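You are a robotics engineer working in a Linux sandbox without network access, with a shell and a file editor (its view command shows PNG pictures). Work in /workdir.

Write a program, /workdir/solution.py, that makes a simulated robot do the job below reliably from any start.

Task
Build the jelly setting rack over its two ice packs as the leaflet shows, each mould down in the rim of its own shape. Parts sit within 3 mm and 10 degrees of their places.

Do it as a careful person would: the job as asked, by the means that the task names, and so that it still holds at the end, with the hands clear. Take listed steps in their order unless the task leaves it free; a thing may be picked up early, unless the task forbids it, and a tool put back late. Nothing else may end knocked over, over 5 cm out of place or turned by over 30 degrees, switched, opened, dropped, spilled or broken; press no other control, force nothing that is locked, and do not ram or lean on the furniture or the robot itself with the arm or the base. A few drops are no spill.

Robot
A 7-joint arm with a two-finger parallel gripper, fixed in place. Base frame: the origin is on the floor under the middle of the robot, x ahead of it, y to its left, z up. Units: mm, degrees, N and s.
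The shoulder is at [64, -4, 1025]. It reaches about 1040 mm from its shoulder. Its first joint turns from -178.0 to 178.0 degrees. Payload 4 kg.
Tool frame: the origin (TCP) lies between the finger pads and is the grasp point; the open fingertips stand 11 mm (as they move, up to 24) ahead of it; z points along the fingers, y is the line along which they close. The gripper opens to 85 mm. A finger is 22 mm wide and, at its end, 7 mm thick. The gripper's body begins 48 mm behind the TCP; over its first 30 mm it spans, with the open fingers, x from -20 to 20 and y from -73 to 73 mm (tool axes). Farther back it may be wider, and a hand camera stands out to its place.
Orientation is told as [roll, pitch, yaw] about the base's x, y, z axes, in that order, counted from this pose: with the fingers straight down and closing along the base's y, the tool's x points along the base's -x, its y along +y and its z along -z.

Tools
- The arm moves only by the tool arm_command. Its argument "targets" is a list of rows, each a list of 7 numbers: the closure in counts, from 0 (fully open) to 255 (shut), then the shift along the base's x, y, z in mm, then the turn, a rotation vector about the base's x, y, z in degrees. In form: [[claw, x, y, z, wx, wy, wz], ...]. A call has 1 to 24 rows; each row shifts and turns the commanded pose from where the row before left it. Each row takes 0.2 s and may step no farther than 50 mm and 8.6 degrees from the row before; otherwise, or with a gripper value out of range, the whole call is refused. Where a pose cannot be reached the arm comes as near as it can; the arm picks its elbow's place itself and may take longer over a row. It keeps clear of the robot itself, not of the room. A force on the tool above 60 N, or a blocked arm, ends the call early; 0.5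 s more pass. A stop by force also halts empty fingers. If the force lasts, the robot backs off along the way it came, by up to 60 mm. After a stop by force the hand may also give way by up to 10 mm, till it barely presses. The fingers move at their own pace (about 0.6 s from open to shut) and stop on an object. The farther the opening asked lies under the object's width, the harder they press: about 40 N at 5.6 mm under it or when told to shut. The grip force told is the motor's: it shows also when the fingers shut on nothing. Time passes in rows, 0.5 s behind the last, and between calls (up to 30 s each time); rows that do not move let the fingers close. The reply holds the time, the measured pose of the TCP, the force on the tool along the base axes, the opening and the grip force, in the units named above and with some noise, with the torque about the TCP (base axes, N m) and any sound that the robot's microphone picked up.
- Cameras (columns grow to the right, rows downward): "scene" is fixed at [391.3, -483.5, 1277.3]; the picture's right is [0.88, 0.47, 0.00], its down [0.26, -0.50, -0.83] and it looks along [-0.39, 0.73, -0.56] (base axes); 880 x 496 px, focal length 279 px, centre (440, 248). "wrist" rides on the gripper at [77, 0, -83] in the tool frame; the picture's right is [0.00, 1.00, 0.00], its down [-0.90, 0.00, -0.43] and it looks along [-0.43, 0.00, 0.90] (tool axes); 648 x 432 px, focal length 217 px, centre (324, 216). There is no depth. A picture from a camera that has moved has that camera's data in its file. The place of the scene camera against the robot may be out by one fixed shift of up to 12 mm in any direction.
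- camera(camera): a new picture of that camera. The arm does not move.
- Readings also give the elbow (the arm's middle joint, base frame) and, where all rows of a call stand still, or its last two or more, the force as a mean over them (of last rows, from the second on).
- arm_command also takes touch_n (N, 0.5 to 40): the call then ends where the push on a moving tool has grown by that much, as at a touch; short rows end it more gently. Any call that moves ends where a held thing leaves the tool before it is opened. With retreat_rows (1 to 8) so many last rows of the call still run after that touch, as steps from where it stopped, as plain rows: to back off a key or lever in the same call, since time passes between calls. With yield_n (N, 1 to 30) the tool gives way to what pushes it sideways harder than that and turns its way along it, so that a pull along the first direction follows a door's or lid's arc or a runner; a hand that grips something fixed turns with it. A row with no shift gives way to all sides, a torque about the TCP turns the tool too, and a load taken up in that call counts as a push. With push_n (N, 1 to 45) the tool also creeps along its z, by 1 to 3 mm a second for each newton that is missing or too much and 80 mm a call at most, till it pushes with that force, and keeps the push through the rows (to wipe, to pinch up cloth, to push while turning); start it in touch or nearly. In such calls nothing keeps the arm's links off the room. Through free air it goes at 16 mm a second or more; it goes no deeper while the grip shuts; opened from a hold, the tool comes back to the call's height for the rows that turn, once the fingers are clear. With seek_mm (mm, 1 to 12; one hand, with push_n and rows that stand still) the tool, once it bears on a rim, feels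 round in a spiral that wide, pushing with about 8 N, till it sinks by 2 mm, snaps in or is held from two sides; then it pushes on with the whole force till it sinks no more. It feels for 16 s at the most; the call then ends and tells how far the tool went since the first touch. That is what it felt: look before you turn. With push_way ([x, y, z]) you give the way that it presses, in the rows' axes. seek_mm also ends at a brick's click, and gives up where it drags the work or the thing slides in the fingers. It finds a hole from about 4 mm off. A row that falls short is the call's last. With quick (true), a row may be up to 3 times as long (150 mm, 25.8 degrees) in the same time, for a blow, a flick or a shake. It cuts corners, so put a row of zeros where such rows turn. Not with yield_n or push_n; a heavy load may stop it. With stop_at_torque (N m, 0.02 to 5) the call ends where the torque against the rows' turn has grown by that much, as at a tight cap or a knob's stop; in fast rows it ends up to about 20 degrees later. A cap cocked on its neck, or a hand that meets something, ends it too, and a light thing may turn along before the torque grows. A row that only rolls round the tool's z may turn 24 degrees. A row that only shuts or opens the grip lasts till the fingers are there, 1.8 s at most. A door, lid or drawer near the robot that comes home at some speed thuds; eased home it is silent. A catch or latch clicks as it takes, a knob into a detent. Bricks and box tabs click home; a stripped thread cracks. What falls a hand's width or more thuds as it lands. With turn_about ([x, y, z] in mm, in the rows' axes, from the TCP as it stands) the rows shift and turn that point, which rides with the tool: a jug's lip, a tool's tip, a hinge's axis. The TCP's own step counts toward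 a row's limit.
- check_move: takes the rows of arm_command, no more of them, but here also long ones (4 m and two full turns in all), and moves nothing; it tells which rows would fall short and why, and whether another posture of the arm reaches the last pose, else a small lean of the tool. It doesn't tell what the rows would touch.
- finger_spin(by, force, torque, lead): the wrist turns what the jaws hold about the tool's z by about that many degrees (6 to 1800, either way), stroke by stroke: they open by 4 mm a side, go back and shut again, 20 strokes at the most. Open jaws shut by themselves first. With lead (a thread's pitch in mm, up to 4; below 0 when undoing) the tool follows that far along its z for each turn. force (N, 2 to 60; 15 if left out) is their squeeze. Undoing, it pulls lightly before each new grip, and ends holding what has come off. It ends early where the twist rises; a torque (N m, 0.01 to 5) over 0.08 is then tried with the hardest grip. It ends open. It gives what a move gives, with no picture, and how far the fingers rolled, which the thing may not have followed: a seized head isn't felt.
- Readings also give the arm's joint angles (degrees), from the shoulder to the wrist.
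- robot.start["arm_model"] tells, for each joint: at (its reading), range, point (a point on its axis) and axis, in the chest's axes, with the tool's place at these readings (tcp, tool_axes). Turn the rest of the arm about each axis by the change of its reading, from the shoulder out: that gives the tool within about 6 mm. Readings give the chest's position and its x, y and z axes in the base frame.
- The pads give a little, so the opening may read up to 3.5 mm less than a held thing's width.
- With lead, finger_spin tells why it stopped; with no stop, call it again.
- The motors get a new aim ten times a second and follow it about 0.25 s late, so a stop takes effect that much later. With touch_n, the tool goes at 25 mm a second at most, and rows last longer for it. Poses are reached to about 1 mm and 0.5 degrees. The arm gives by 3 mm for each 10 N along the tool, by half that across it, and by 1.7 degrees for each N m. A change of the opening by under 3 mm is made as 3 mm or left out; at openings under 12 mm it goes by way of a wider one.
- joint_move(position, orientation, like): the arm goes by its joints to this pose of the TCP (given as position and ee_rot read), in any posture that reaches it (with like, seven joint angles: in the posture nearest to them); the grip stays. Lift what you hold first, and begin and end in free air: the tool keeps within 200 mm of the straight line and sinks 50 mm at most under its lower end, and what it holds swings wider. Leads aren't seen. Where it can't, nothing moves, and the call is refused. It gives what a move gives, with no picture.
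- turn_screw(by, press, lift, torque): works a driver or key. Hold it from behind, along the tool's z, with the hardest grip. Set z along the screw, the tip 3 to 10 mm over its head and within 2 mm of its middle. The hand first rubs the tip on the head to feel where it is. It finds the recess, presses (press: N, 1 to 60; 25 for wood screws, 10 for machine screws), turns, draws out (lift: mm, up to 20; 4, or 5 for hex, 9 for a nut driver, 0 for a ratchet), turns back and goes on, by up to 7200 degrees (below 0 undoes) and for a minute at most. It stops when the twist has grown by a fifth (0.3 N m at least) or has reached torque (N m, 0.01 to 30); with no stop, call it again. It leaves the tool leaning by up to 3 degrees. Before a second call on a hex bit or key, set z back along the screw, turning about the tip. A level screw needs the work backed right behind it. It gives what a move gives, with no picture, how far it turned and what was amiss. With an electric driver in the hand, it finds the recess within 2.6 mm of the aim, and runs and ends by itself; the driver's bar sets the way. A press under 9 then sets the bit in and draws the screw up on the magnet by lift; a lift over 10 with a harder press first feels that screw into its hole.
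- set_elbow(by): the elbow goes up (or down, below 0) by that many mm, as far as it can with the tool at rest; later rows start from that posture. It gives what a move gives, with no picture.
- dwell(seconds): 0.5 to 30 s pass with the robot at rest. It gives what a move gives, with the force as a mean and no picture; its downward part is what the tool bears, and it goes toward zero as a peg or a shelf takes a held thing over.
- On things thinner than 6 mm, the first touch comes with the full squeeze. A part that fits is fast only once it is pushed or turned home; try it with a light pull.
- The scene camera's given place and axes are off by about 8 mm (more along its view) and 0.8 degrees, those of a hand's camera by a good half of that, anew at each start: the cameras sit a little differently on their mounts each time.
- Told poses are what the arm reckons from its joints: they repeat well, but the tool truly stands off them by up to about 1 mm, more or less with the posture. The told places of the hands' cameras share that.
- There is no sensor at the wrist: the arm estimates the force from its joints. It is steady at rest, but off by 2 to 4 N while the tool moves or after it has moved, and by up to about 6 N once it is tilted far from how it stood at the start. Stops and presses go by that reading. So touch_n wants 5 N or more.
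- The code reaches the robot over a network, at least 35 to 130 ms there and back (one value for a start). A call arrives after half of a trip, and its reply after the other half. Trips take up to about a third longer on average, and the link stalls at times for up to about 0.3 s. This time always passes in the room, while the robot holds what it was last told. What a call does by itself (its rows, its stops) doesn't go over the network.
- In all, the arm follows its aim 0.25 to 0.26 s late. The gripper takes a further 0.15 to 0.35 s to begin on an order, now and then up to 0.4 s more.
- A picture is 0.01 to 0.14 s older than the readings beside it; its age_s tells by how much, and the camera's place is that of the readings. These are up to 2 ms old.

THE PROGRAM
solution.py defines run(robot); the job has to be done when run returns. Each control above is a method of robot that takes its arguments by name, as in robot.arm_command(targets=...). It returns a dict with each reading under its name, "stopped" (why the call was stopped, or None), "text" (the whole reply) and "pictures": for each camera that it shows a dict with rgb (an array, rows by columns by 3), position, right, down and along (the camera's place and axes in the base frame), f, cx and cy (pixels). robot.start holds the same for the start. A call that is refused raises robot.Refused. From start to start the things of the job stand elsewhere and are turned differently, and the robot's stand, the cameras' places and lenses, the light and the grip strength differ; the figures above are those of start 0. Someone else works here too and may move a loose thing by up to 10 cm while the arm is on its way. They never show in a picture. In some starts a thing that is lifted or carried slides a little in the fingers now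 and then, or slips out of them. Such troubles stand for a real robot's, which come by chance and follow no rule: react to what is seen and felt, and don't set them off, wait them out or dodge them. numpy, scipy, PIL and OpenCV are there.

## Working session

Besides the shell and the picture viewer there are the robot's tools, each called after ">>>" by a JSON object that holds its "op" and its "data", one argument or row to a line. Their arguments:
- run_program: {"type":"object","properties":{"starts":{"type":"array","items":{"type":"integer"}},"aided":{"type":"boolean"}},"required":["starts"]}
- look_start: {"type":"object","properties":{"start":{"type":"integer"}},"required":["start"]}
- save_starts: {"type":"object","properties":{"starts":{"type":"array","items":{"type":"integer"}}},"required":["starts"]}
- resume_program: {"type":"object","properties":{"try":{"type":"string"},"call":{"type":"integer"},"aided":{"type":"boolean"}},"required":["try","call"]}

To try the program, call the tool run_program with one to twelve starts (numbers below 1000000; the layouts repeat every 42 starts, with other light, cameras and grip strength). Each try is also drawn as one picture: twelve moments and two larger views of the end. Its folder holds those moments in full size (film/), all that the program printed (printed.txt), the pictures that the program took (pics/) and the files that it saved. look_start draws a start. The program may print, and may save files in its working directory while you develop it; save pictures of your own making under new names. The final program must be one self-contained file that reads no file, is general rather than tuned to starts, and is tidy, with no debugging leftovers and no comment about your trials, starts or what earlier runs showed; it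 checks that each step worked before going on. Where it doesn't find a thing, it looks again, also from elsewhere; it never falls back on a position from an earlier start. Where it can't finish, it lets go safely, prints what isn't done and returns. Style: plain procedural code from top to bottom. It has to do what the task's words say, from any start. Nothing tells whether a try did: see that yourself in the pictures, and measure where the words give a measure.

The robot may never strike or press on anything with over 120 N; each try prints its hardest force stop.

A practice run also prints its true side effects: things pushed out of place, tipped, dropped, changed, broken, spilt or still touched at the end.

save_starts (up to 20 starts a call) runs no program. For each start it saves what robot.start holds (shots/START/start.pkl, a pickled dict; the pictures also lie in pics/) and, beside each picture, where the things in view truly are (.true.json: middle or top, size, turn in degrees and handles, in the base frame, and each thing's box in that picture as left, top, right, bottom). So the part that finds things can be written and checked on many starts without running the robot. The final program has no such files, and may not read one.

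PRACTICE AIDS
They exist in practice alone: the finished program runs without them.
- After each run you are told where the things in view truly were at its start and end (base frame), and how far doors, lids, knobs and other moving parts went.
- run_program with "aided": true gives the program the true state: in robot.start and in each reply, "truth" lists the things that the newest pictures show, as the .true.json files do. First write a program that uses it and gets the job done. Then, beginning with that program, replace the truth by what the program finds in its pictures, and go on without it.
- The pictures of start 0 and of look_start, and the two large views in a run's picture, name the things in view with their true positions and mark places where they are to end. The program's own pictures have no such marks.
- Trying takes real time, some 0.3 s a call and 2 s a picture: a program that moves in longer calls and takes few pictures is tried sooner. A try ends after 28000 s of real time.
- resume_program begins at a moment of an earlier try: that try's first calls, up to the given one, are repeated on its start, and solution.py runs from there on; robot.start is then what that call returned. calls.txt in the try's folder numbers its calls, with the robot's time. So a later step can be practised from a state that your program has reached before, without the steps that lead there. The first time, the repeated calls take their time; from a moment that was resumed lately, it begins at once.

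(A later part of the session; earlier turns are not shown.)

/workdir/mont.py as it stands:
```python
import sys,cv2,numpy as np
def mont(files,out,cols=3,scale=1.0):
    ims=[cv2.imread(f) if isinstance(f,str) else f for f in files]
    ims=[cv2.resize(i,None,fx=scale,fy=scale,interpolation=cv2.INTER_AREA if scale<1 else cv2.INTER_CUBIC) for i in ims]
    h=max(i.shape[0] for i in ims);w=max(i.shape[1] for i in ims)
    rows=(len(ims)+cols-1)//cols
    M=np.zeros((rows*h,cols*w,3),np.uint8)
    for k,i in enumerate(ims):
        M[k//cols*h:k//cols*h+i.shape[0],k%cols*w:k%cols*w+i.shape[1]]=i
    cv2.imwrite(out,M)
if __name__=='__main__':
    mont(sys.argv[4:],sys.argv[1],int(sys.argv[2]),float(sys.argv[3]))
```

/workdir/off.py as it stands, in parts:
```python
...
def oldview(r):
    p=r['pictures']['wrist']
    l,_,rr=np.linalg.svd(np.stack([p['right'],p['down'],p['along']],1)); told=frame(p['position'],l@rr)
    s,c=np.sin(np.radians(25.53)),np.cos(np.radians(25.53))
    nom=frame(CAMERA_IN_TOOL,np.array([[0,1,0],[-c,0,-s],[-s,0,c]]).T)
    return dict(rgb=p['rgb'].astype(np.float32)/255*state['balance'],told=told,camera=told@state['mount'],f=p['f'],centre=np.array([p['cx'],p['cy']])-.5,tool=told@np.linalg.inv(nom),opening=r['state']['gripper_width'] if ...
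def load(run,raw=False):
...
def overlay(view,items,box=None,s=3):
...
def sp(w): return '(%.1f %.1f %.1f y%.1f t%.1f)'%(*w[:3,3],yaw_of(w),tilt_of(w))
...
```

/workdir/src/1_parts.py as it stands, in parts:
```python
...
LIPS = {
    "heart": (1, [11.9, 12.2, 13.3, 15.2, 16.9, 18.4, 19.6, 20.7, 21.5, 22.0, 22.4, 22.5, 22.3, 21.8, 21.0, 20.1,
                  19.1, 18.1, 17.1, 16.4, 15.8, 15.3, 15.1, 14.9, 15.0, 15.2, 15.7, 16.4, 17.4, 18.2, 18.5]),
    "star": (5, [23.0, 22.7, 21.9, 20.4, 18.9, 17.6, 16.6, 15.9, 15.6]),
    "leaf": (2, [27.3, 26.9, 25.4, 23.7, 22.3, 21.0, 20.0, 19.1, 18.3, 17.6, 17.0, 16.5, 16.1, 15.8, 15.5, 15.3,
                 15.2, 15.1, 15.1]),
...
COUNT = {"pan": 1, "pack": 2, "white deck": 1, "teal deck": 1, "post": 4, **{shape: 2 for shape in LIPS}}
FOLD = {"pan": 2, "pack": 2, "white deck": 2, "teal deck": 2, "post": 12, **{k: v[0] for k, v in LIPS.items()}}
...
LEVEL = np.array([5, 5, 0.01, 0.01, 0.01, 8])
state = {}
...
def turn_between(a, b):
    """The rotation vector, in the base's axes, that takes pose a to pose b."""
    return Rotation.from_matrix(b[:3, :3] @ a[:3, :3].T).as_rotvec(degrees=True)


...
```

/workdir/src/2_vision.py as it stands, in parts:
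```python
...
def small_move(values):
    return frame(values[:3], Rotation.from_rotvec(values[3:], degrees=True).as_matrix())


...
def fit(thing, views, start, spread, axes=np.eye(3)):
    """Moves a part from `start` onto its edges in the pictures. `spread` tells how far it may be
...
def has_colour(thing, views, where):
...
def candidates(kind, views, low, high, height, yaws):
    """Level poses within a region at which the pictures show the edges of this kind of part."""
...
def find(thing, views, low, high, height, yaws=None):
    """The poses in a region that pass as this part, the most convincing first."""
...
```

```bash
cd /workdir && sed -i '/state\["tool"\] = told @ state\["tool from camera"\]/d' src/2_vision.py && cat >> off.py <<'E'
def calibrated(s):
    v=load(f'006_start{s}',True); st,cams=pickle.load(open('/workdir/cal_all.pkl','rb'))[s]
    state.update(st); state['things']=[]
    for x,c in zip(v,cams): x['camera']=c; x['rgb']*=state['balance']
    return v
def truth(s):
    T=json.load(open(glob.glob(f'/workdir/shots/{s}/pics/*scene.true.json')[0]))['things']
    return [(x['name'].replace('deep ','').replace(' mould',''),np.array(x['centre']),x['yaw']) for x in T]
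E
cat > t2.py <<'E'
from off import *
for s in map(int,sys.argv[1].split(',')):
    v=calibrated(s); print('start',s)
    for kind in sys.argv[2].split(',') if len(sys.argv)>2 else COUNT:
        th={'kind':kind}; t=time.time()
        h=state['counter']+(0 if kind=='pan' else 13 if kind=='post' else 3)
        yaws=[0] if kind=='post' else np.arange(0,360/FOLD[kind],6 if kind in LIPS else 3)
        c=candidates(kind,v,[330,-300],[830,760],h,yaws); t1=time.time()-t
        o=[]
        for st,sc in list(zip(c,state['scores']))[:COUNT[kind]+(5 if kind=='post' else 2)]:
            w,q=fit(th,v,st,LEVEL); o.append('%.0f,%.0f s%.2f q%.2f %s'%(w[0,3],w[1,3],sc,q,'C' if has_colour(th,v,w) else '-'))
        print(' ',kind,'%.1fs'%t1,' | '.join(o))
E
python3 t2.py 0,1,10
```

```text
start 0
  pan 9.7s 690,289 s0.52 q0.77 C | 717,288 s0.38 q0.25 C | 653,291 s0.30 q0.25 C
  pack 7.1s 473,370 s0.45 q0.97 C | 479,295 s0.42 q0.97 C | 630,-56 s0.26 q0.13 - | 726,-59 s0.25 q0.24 -
  white deck 14.9s 530,621 s0.74 q0.69 C | 684,595 s0.71 q0.36 - | 575,613 s0.30 q-0.03 C
  teal deck 9.9s 684,595 s0.60 q0.83 C | 687,609 s0.29 q0.16 C | 682,580 s0.28 q0.11 C
  post 1.2s 509,182 s0.72 q0.83 C | 505,224 s0.71 q0.77 C | 469,179 s0.68 q0.86 C | 466,221 s0.61 q0.79 C | 702,469 s0.52 q0.33 - | 732,669 s0.50 q0.45 - | 580,490 s0.47 q0.48 C | 462,545 s0.44 q0.53 C | 646,684 s0.42 q0.37 -
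  heart 9.8s 565,13 s0.76 q0.93 C | 491,4 s0.75 q0.99 C | 649,-49 s0.50 q0.75 - | 723,-40 s0.47 q0.69 -
  star 2.1s 637,22 s0.78 q1.00 C | 507,-145 s0.70 q1.00 C | 584,-140 s0.24 q0.25 - | 652,-123 s0.24 q0.34 -
  leaf 4.9s 581,-136 s0.71 q1.00 C | 655,-127 s0.70 q1.00 C | 641,26 s0.27 q0.41 - | 563,15 s0.26 q0.34 -
  square 2.1s 646,-52 s0.75 q1.00 C | 721,-43 s0.73 q1.00 C | 495,4 s0.43 q0.54 - | 569,13 s0.40 q0.44 -
  triangle 2.8s 497,-71 s0.74 q0.96 C | 711,31 s0.72 q0.95 C | 580,-65 s0.31 q0.37 - | 571,-53 s0.31 q0.44 -
  hexagon 1.5s 572,-62 s0.71 q0.95 C | 730,-118 s0.69 q1.00 C | 715,40 s0.30 q0.39 - | 717,24 s0.29 q0.42 -
start 1
  pan 11.0s 536,265 s0.43 q0.88 C | 558,265 s0.30 q0.35 C | 498,263 s0.28 q0.27 C
  pack 9.3s 380,357 s0.39 q0.96 C | 380,282 s0.35 q0.95 C | 537,-41 s0.23 q0.17 - | 633,-49 s0.20 q0.17 -
  white deck 13.3s 438,616 s0.62 q0.65 C | 593,603 s0.61 q0.31 - | 439,630 s0.28 q0.03 C
  teal deck 12.4s 593,603 s0.51 q0.71 C | 592,588 s0.25 q0.09 C | 596,639 s0.20 q-0.06 C
  post 0.9s 400,210 s0.60 q0.86 C | 360,210 s0.59 q0.87 C | 360,168 s0.55 q0.87 C | 400,168 s0.54 q0.81 C | 394,535 s0.50 q0.78 C | 482,528 s0.42 q0.73 C | 518,524 s0.40 q0.69 - | 655,680 s0.36 q0.42 - | 531,690 s0.34 q0.49 -
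  heart 9.5s 476,31 s0.65 q1.00 C | 401,26 s0.60 q1.00 C | 625,-37 s0.44 q0.74 - | 550,-42 s0.43 q0.71 -
  star 2.6s 548,36 s0.62 q0.92 C | 409,-124 s0.50 q0.90 C | 486,-123 s0.21 q0.31 - | 561,-118 s0.21 q0.23 -
  leaf 3.7s 558,-114 s0.66 q1.00 C | 483,-119 s0.64 q0.96 C | 546,31 s0.24 q0.50 - | 552,40 s0.23 q0.41 -
  square 3.8s 553,-39 s0.68 q0.99 C | 628,-34 s0.68 q1.00 C | 480,31 s0.38 q0.51 - | 405,26 s0.33 q0.48 -
  triangle 4.3s 622,41 s0.65 q1.00 C | 403,-49 s0.57 q1.00 C | 632,-100 s0.30 q0.52 - | 634,-117 s0.30 q0.32 -
  hexagon 1.6s 633,-108 s0.67 q1.00 C | 478,-44 s0.65 q1.00 C | 626,49 s0.27 q0.37 - | 614,41 s0.27 q0.45 -
start 10
  pan 10.0s 577,311 s0.45 q0.86 C | 618,306 s0.28 q0.23 C | 633,304 s0.25 q0.18 C
  pack 8.3s 383,338 s0.37 q0.90 C | 389,414 s0.34 q0.92 C | 526,30 s0.26 q0.19 - | 619,12 s0.23 q0.27 -
  white deck 11.9s 585,669 s0.72 q0.27 - | 430,652 s0.68 q0.54 C | 584,681 s0.32 q0.02 -
  teal deck 19.7s 585,669 s0.61 q0.60 C | 584,684 s0.28 q0.04 C | 431,652 s0.25 q0.14 -
  post 1.3s 358,268 s0.62 q0.96 C | 395,223 s0.62 q0.58 C | 398,265 s0.62 q0.77 C | 355,226 s0.58 q0.75 C | 405,557 s0.54 q0.84 C | 632,740 s0.54 q0.66 - | 474,718 s0.45 q0.54 C | 369,273 s0.41 q0.58 C | 645,538 s0.39 q0.63 -
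  heart 9.5s 470,106 s0.61 q0.98 C | 395,108 s0.57 q0.92 C | 619,24 s0.44 q0.72 - | 619,31 s0.44 q0.73 -
  star 2.8s 543,104 s0.64 q1.00 C | 389,-42 s0.60 q0.99 C | 466,-48 s0.22 q0.24 - | 541,-50 s0.21 q0.24 -
  leaf 5.1s 464,-44 s0.65 q1.00 C | 539,-46 s0.64 q0.99 C | 547,101 s0.27 q0.45 - | 541,109 s0.26 q0.45 -
  square 3.6s 616,27 s0.70 q1.00 C | 541,29 s0.67 q0.98 C | 475,106 s0.37 q0.41 - | 400,108 s0.35 q0.51 -
  triangle 4.6s 618,102 s0.68 q1.00 C | 391,33 s0.60 q1.00 C | 614,-39 s0.33 q0.48 - | 606,-52 s0.31 q0.47 -
  hexagon 1.9s 614,-48 s0.71 q0.97 C | 466,31 s0.65 q0.97 C | 622,95 s0.30 q0.38 - | 609,103 s0.28 q0.44 -
```

```bash
cd /workdir && cat > t3.py <<'E'
from off import *
L=pickle.load(open('runs/005_start6/log.pkl','rb'))
state['mount']=small_move(np.array([-.5,2.6,1.9,.09,.17,-.53])); state['counter']=740
ims=[]
for kind,i0,c in (('leaf',7,(592.3,-113,743)),('heart',17,(528,40,743)),('post',27,(464.7,215.1,753)),('pack',32,(449,288.1,743)),('white deck',37,(441.1,604.6,743))):
    vs=[oldview(L[i0+k]) for k in range(5)]
    th={'kind':kind}
    w=find(th,vs[:1],np.array(c[:2])-10,np.array(c[:2])+10,c[2])
    print(kind,[sp(x) for x in w])
    if not w: continue
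    w=w[0]
    for k,v in enumerate(vs):
        st=w if k!=3 else v['tool']@np.linalg.inv(vs[2]['tool'])@w
        f,q=fit(th,[v],st,np.array([3,3,3,5,5,5.]))
        print('  ',k,sp(st),sp(f),'q%.2f'%q, turn_between(st,f))
        if k in(0,3): ims.append(overlay(v,[(th,f)],(124,100,524,400) if 'deck' not in kind else (0,0,648,432),1.6 if 'deck' not in kind else 1))
mont(ims,'view/a.png',3,0.85)
E
python3 t3.py
```

```text
leaf ['(592.4 -113.3 743.0 y117.0 t0.0)']
   0 (592.4 -113.3 743.0 y117.0 t0.0) (592.6 -113.1 742.9 y117.1 t0.7) q1.00 [ 0.54 -0.45  0.09]
   1 (592.4 -113.3 743.0 y117.0 t0.0) (592.5 -113.1 743.0 y117.0 t0.5) q1.00 [ 0.48 -0.1   0.02]
   2 (592.4 -113.3 743.0 y117.0 t0.0) (591.9 -112.4 742.1 y117.1 t2.3) q0.62 [1.19 1.94 0.18]
   3 (592.7 -113.0 793.1 y117.0 t0.0) (592.2 -111.7 791.8 y117.2 t2.7) q0.48 [2.06 1.87 0.23]
   4 (592.4 -113.3 743.0 y117.0 t0.0) (592.9 -113.2 742.8 y117.4 t0.5) q0.94 [0.44 0.16 0.45]
heart ['(527.9 40.4 743.0 y-3.0 t0.0)']
   0 (527.9 40.4 743.0 y-3.0 t0.0) (527.9 40.3 742.7 y-2.9 t0.2) q1.00 [ 0.17 -0.04  0.02]
   1 (527.9 40.4 743.0 y-3.0 t0.0) (527.9 39.8 742.6 y-3.0 t0.3) q1.00 [-0.3  -0.09 -0.07]
   2 (527.9 40.4 743.0 y-3.0 t0.0) (528.8 39.7 742.2 y-2.8 t0.7) q0.94 [-0.35 -0.55  0.21]
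   3 (528.3 39.7 792.7 y-3.0 t0.0) (529.2 38.9 791.8 y-2.7 t0.7) q0.92 [-0.35 -0.6   0.27]
   4 (527.9 40.4 743.0 y-3.0 t0.0) (528.7 39.7 742.5 y-2.8 t0.3) q1.00 [-0.22 -0.17  0.12]
post ['(464.8 215.1 753.0 y-0.0 t0.0)']
   0 (464.8 215.1 753.0 y-0.0 t0.0) (464.3 214.8 754.0 y-0.0 t0.9) q0.75 [-0.48  0.75 -0.  ]
   1 (464.8 215.1 753.0 y-0.0 t0.0) (465.7 216.4 753.8 y-0.0 t1.6) q0.88 [ 1.08 -1.23 -0.  ]
   2 (464.8 215.1 753.0 y-0.0 t0.0) (465.0 215.7 753.4 y-0.0 t0.6) q0.82 [ 0.26 -0.54  0.  ]
   3 (464.9 214.8 802.6 y-0.0 t0.0) (464.6 215.0 802.5 y-0.0 t0.2) q0.54 [-0.17 -0.08  0.  ]
   4 (464.8 215.1 753.0 y-0.0 t0.0) (466.1 216.4 753.7 y-0.0 t1.1) q0.88 [ 0.6  -0.92 -0.  ]
pack ['(453.0 287.9 743.0 y86.6 t0.0)', '(438.5 288.8 743.0 y86.7 t0.0)']
   0 (453.0 287.9 743.0 y86.6 t0.0) (452.0 288.1 740.6 y86.6 t0.6) q0.52 [ 0.46  0.38 -0.03]
   1 (453.0 287.9 743.0 y86.6 t0.0) (451.5 287.9 741.0 y86.6 t0.4) q0.45 [ 0.16 -0.37 -0.04]
   2 (453.0 287.9 743.0 y86.6 t0.0) (452.6 288.1 740.6 y86.6 t1.1) q0.28 [ 0.74 -0.82 -0.03]
   3 (453.3 287.7 793.5 y86.6 t0.0) (453.3 287.6 790.8 y86.6 t1.4) q0.32 [-0.71 -1.14  0.  ]
   4 (453.0 287.9 743.0 y86.6 t0.0) (452.3 288.2 740.9 y86.6 t0.4) q0.39 [-0.15 -0.4  -0.03]
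white deck ['(441.1 604.5 743.0 y89.3 t0.0)']
   0 (441.1 604.5 743.0 y89.3 t0.0) (441.1 604.6 742.5 y89.3 t0.1) q0.67 [0.09 0.03 0.02]
   1 (441.1 604.5 743.0 y89.3 t0.0) (441.0 604.6 742.7 y89.3 t0.0) q0.77 [ 0.01  0.   -0.  ]
   2 (441.1 604.5 743.0 y89.3 t0.0) (440.7 604.6 742.8 y89.3 t0.1) q0.73 [0.02 0.1  0.04]
   3 (440.6 605.2 792.2 y89.2 t0.0) (440.3 605.3 791.9 y89.3 t0.1) q0.74 [0.02 0.07 0.05]
   4 (441.1 604.5 743.0 y89.3 t0.0) (440.7 605.5 742.5 y89.3 t0.0) q0.75 [-0.02 -0.02 -0.01]
```

View /workdir/view/a.png

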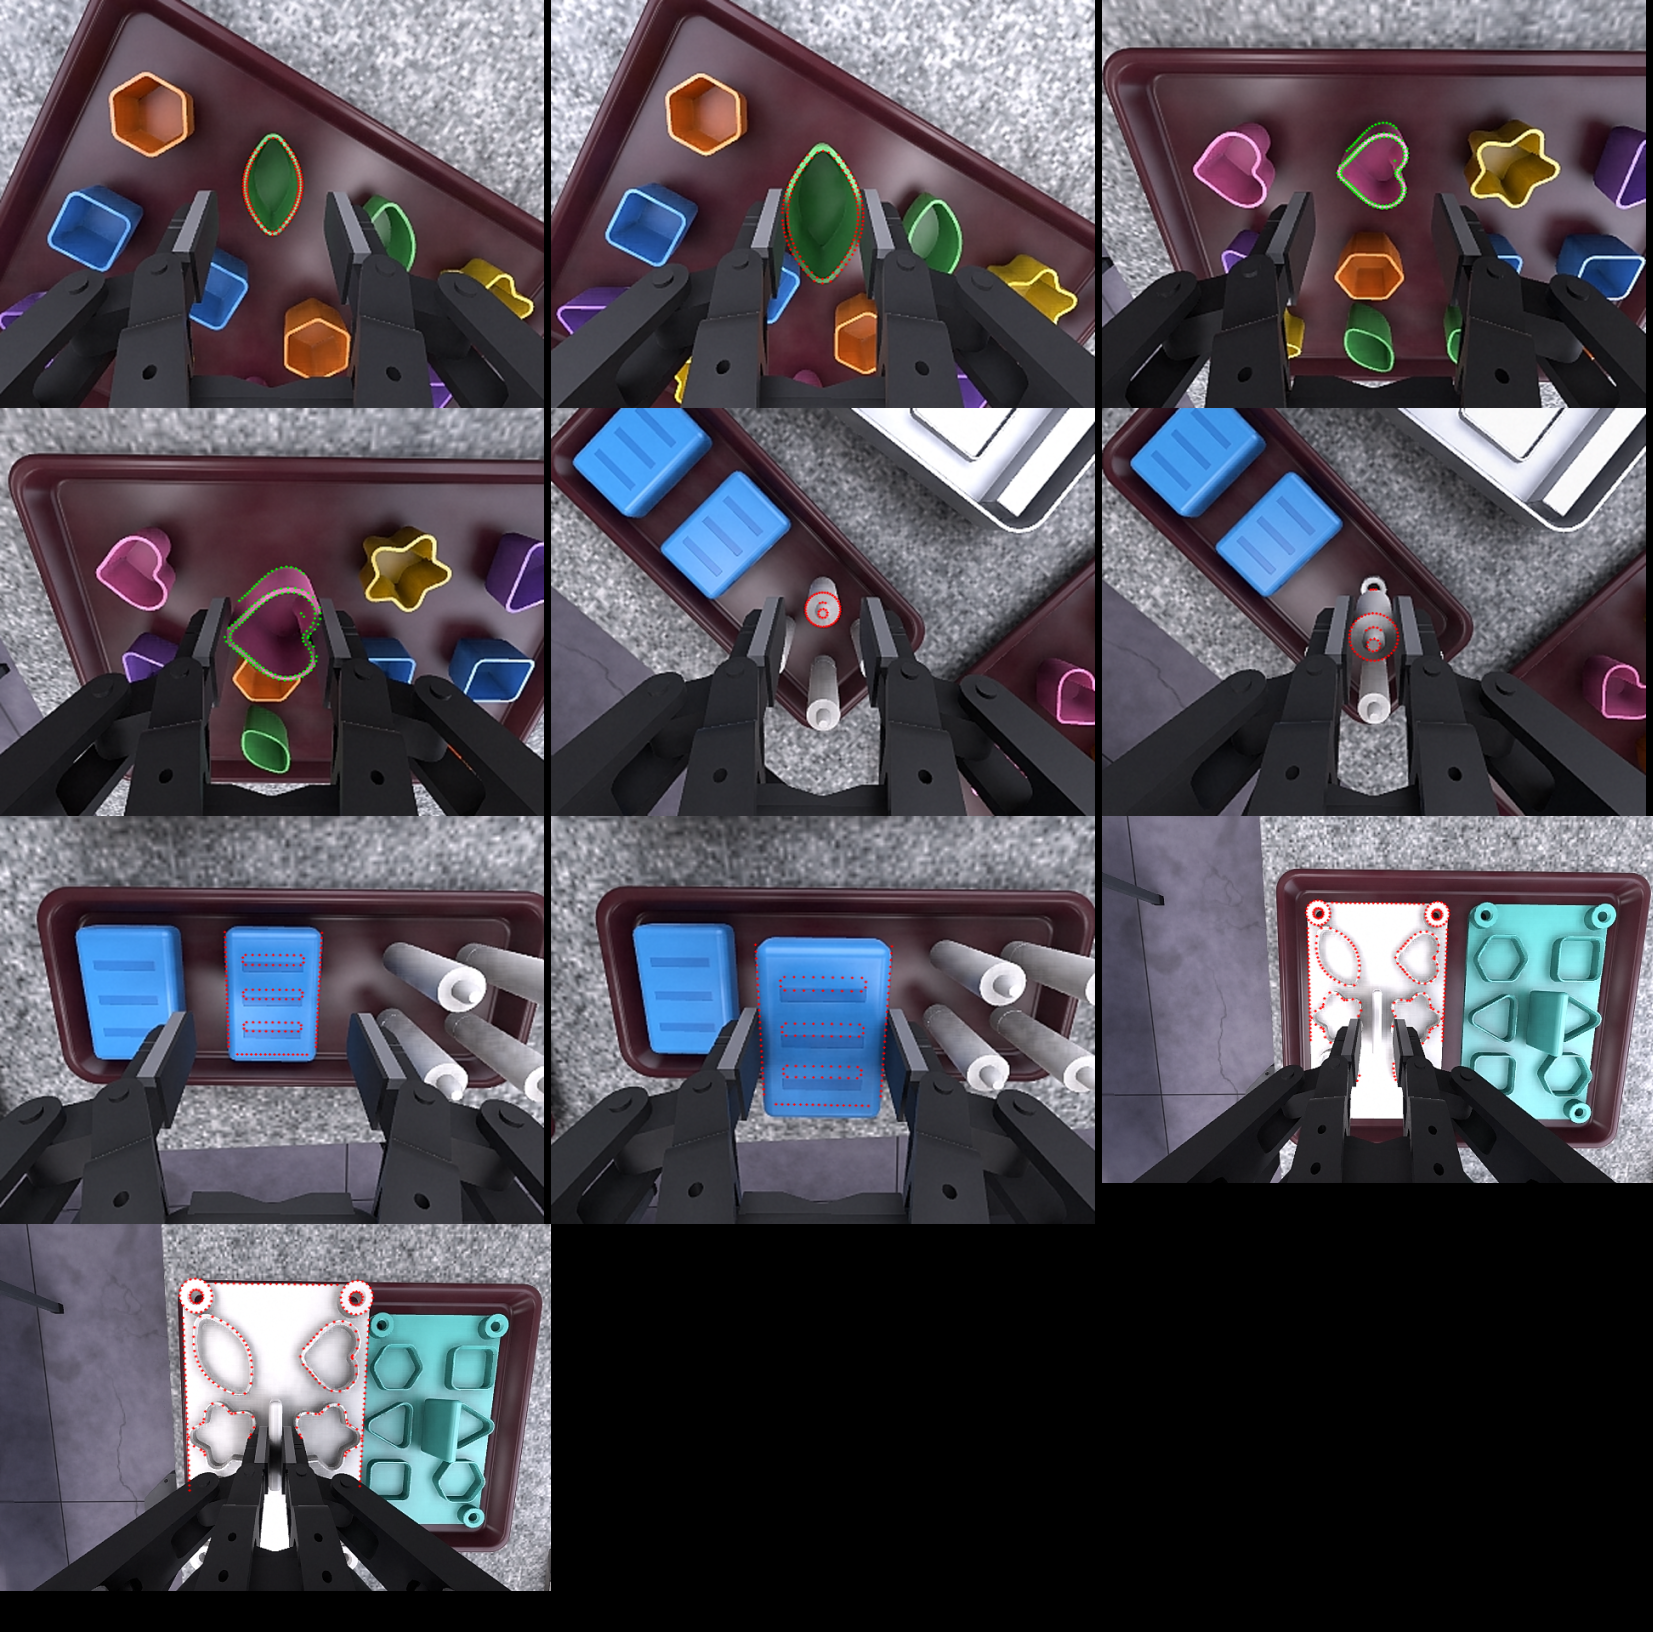

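```bash
cd /workdir && cat > t4.py <<'E'
from off import *
L=pickle.load(open('runs/005_start6/log.pkl','rb'))
state['mount']=small_move(np.array([-.5,2.6,1.9,.09,.17,-.53])); state['counter']=740
ims=[]
for i in (8,10,30):
    v=oldview(L[i]); v['rgb']=v['rgb']**0.6; ims.append(overlay(v,[],(264,190,384,320),4))
mont(ims,'view/a.png',3,1)
E
python3 t4.py
```

```text
(no output)
```

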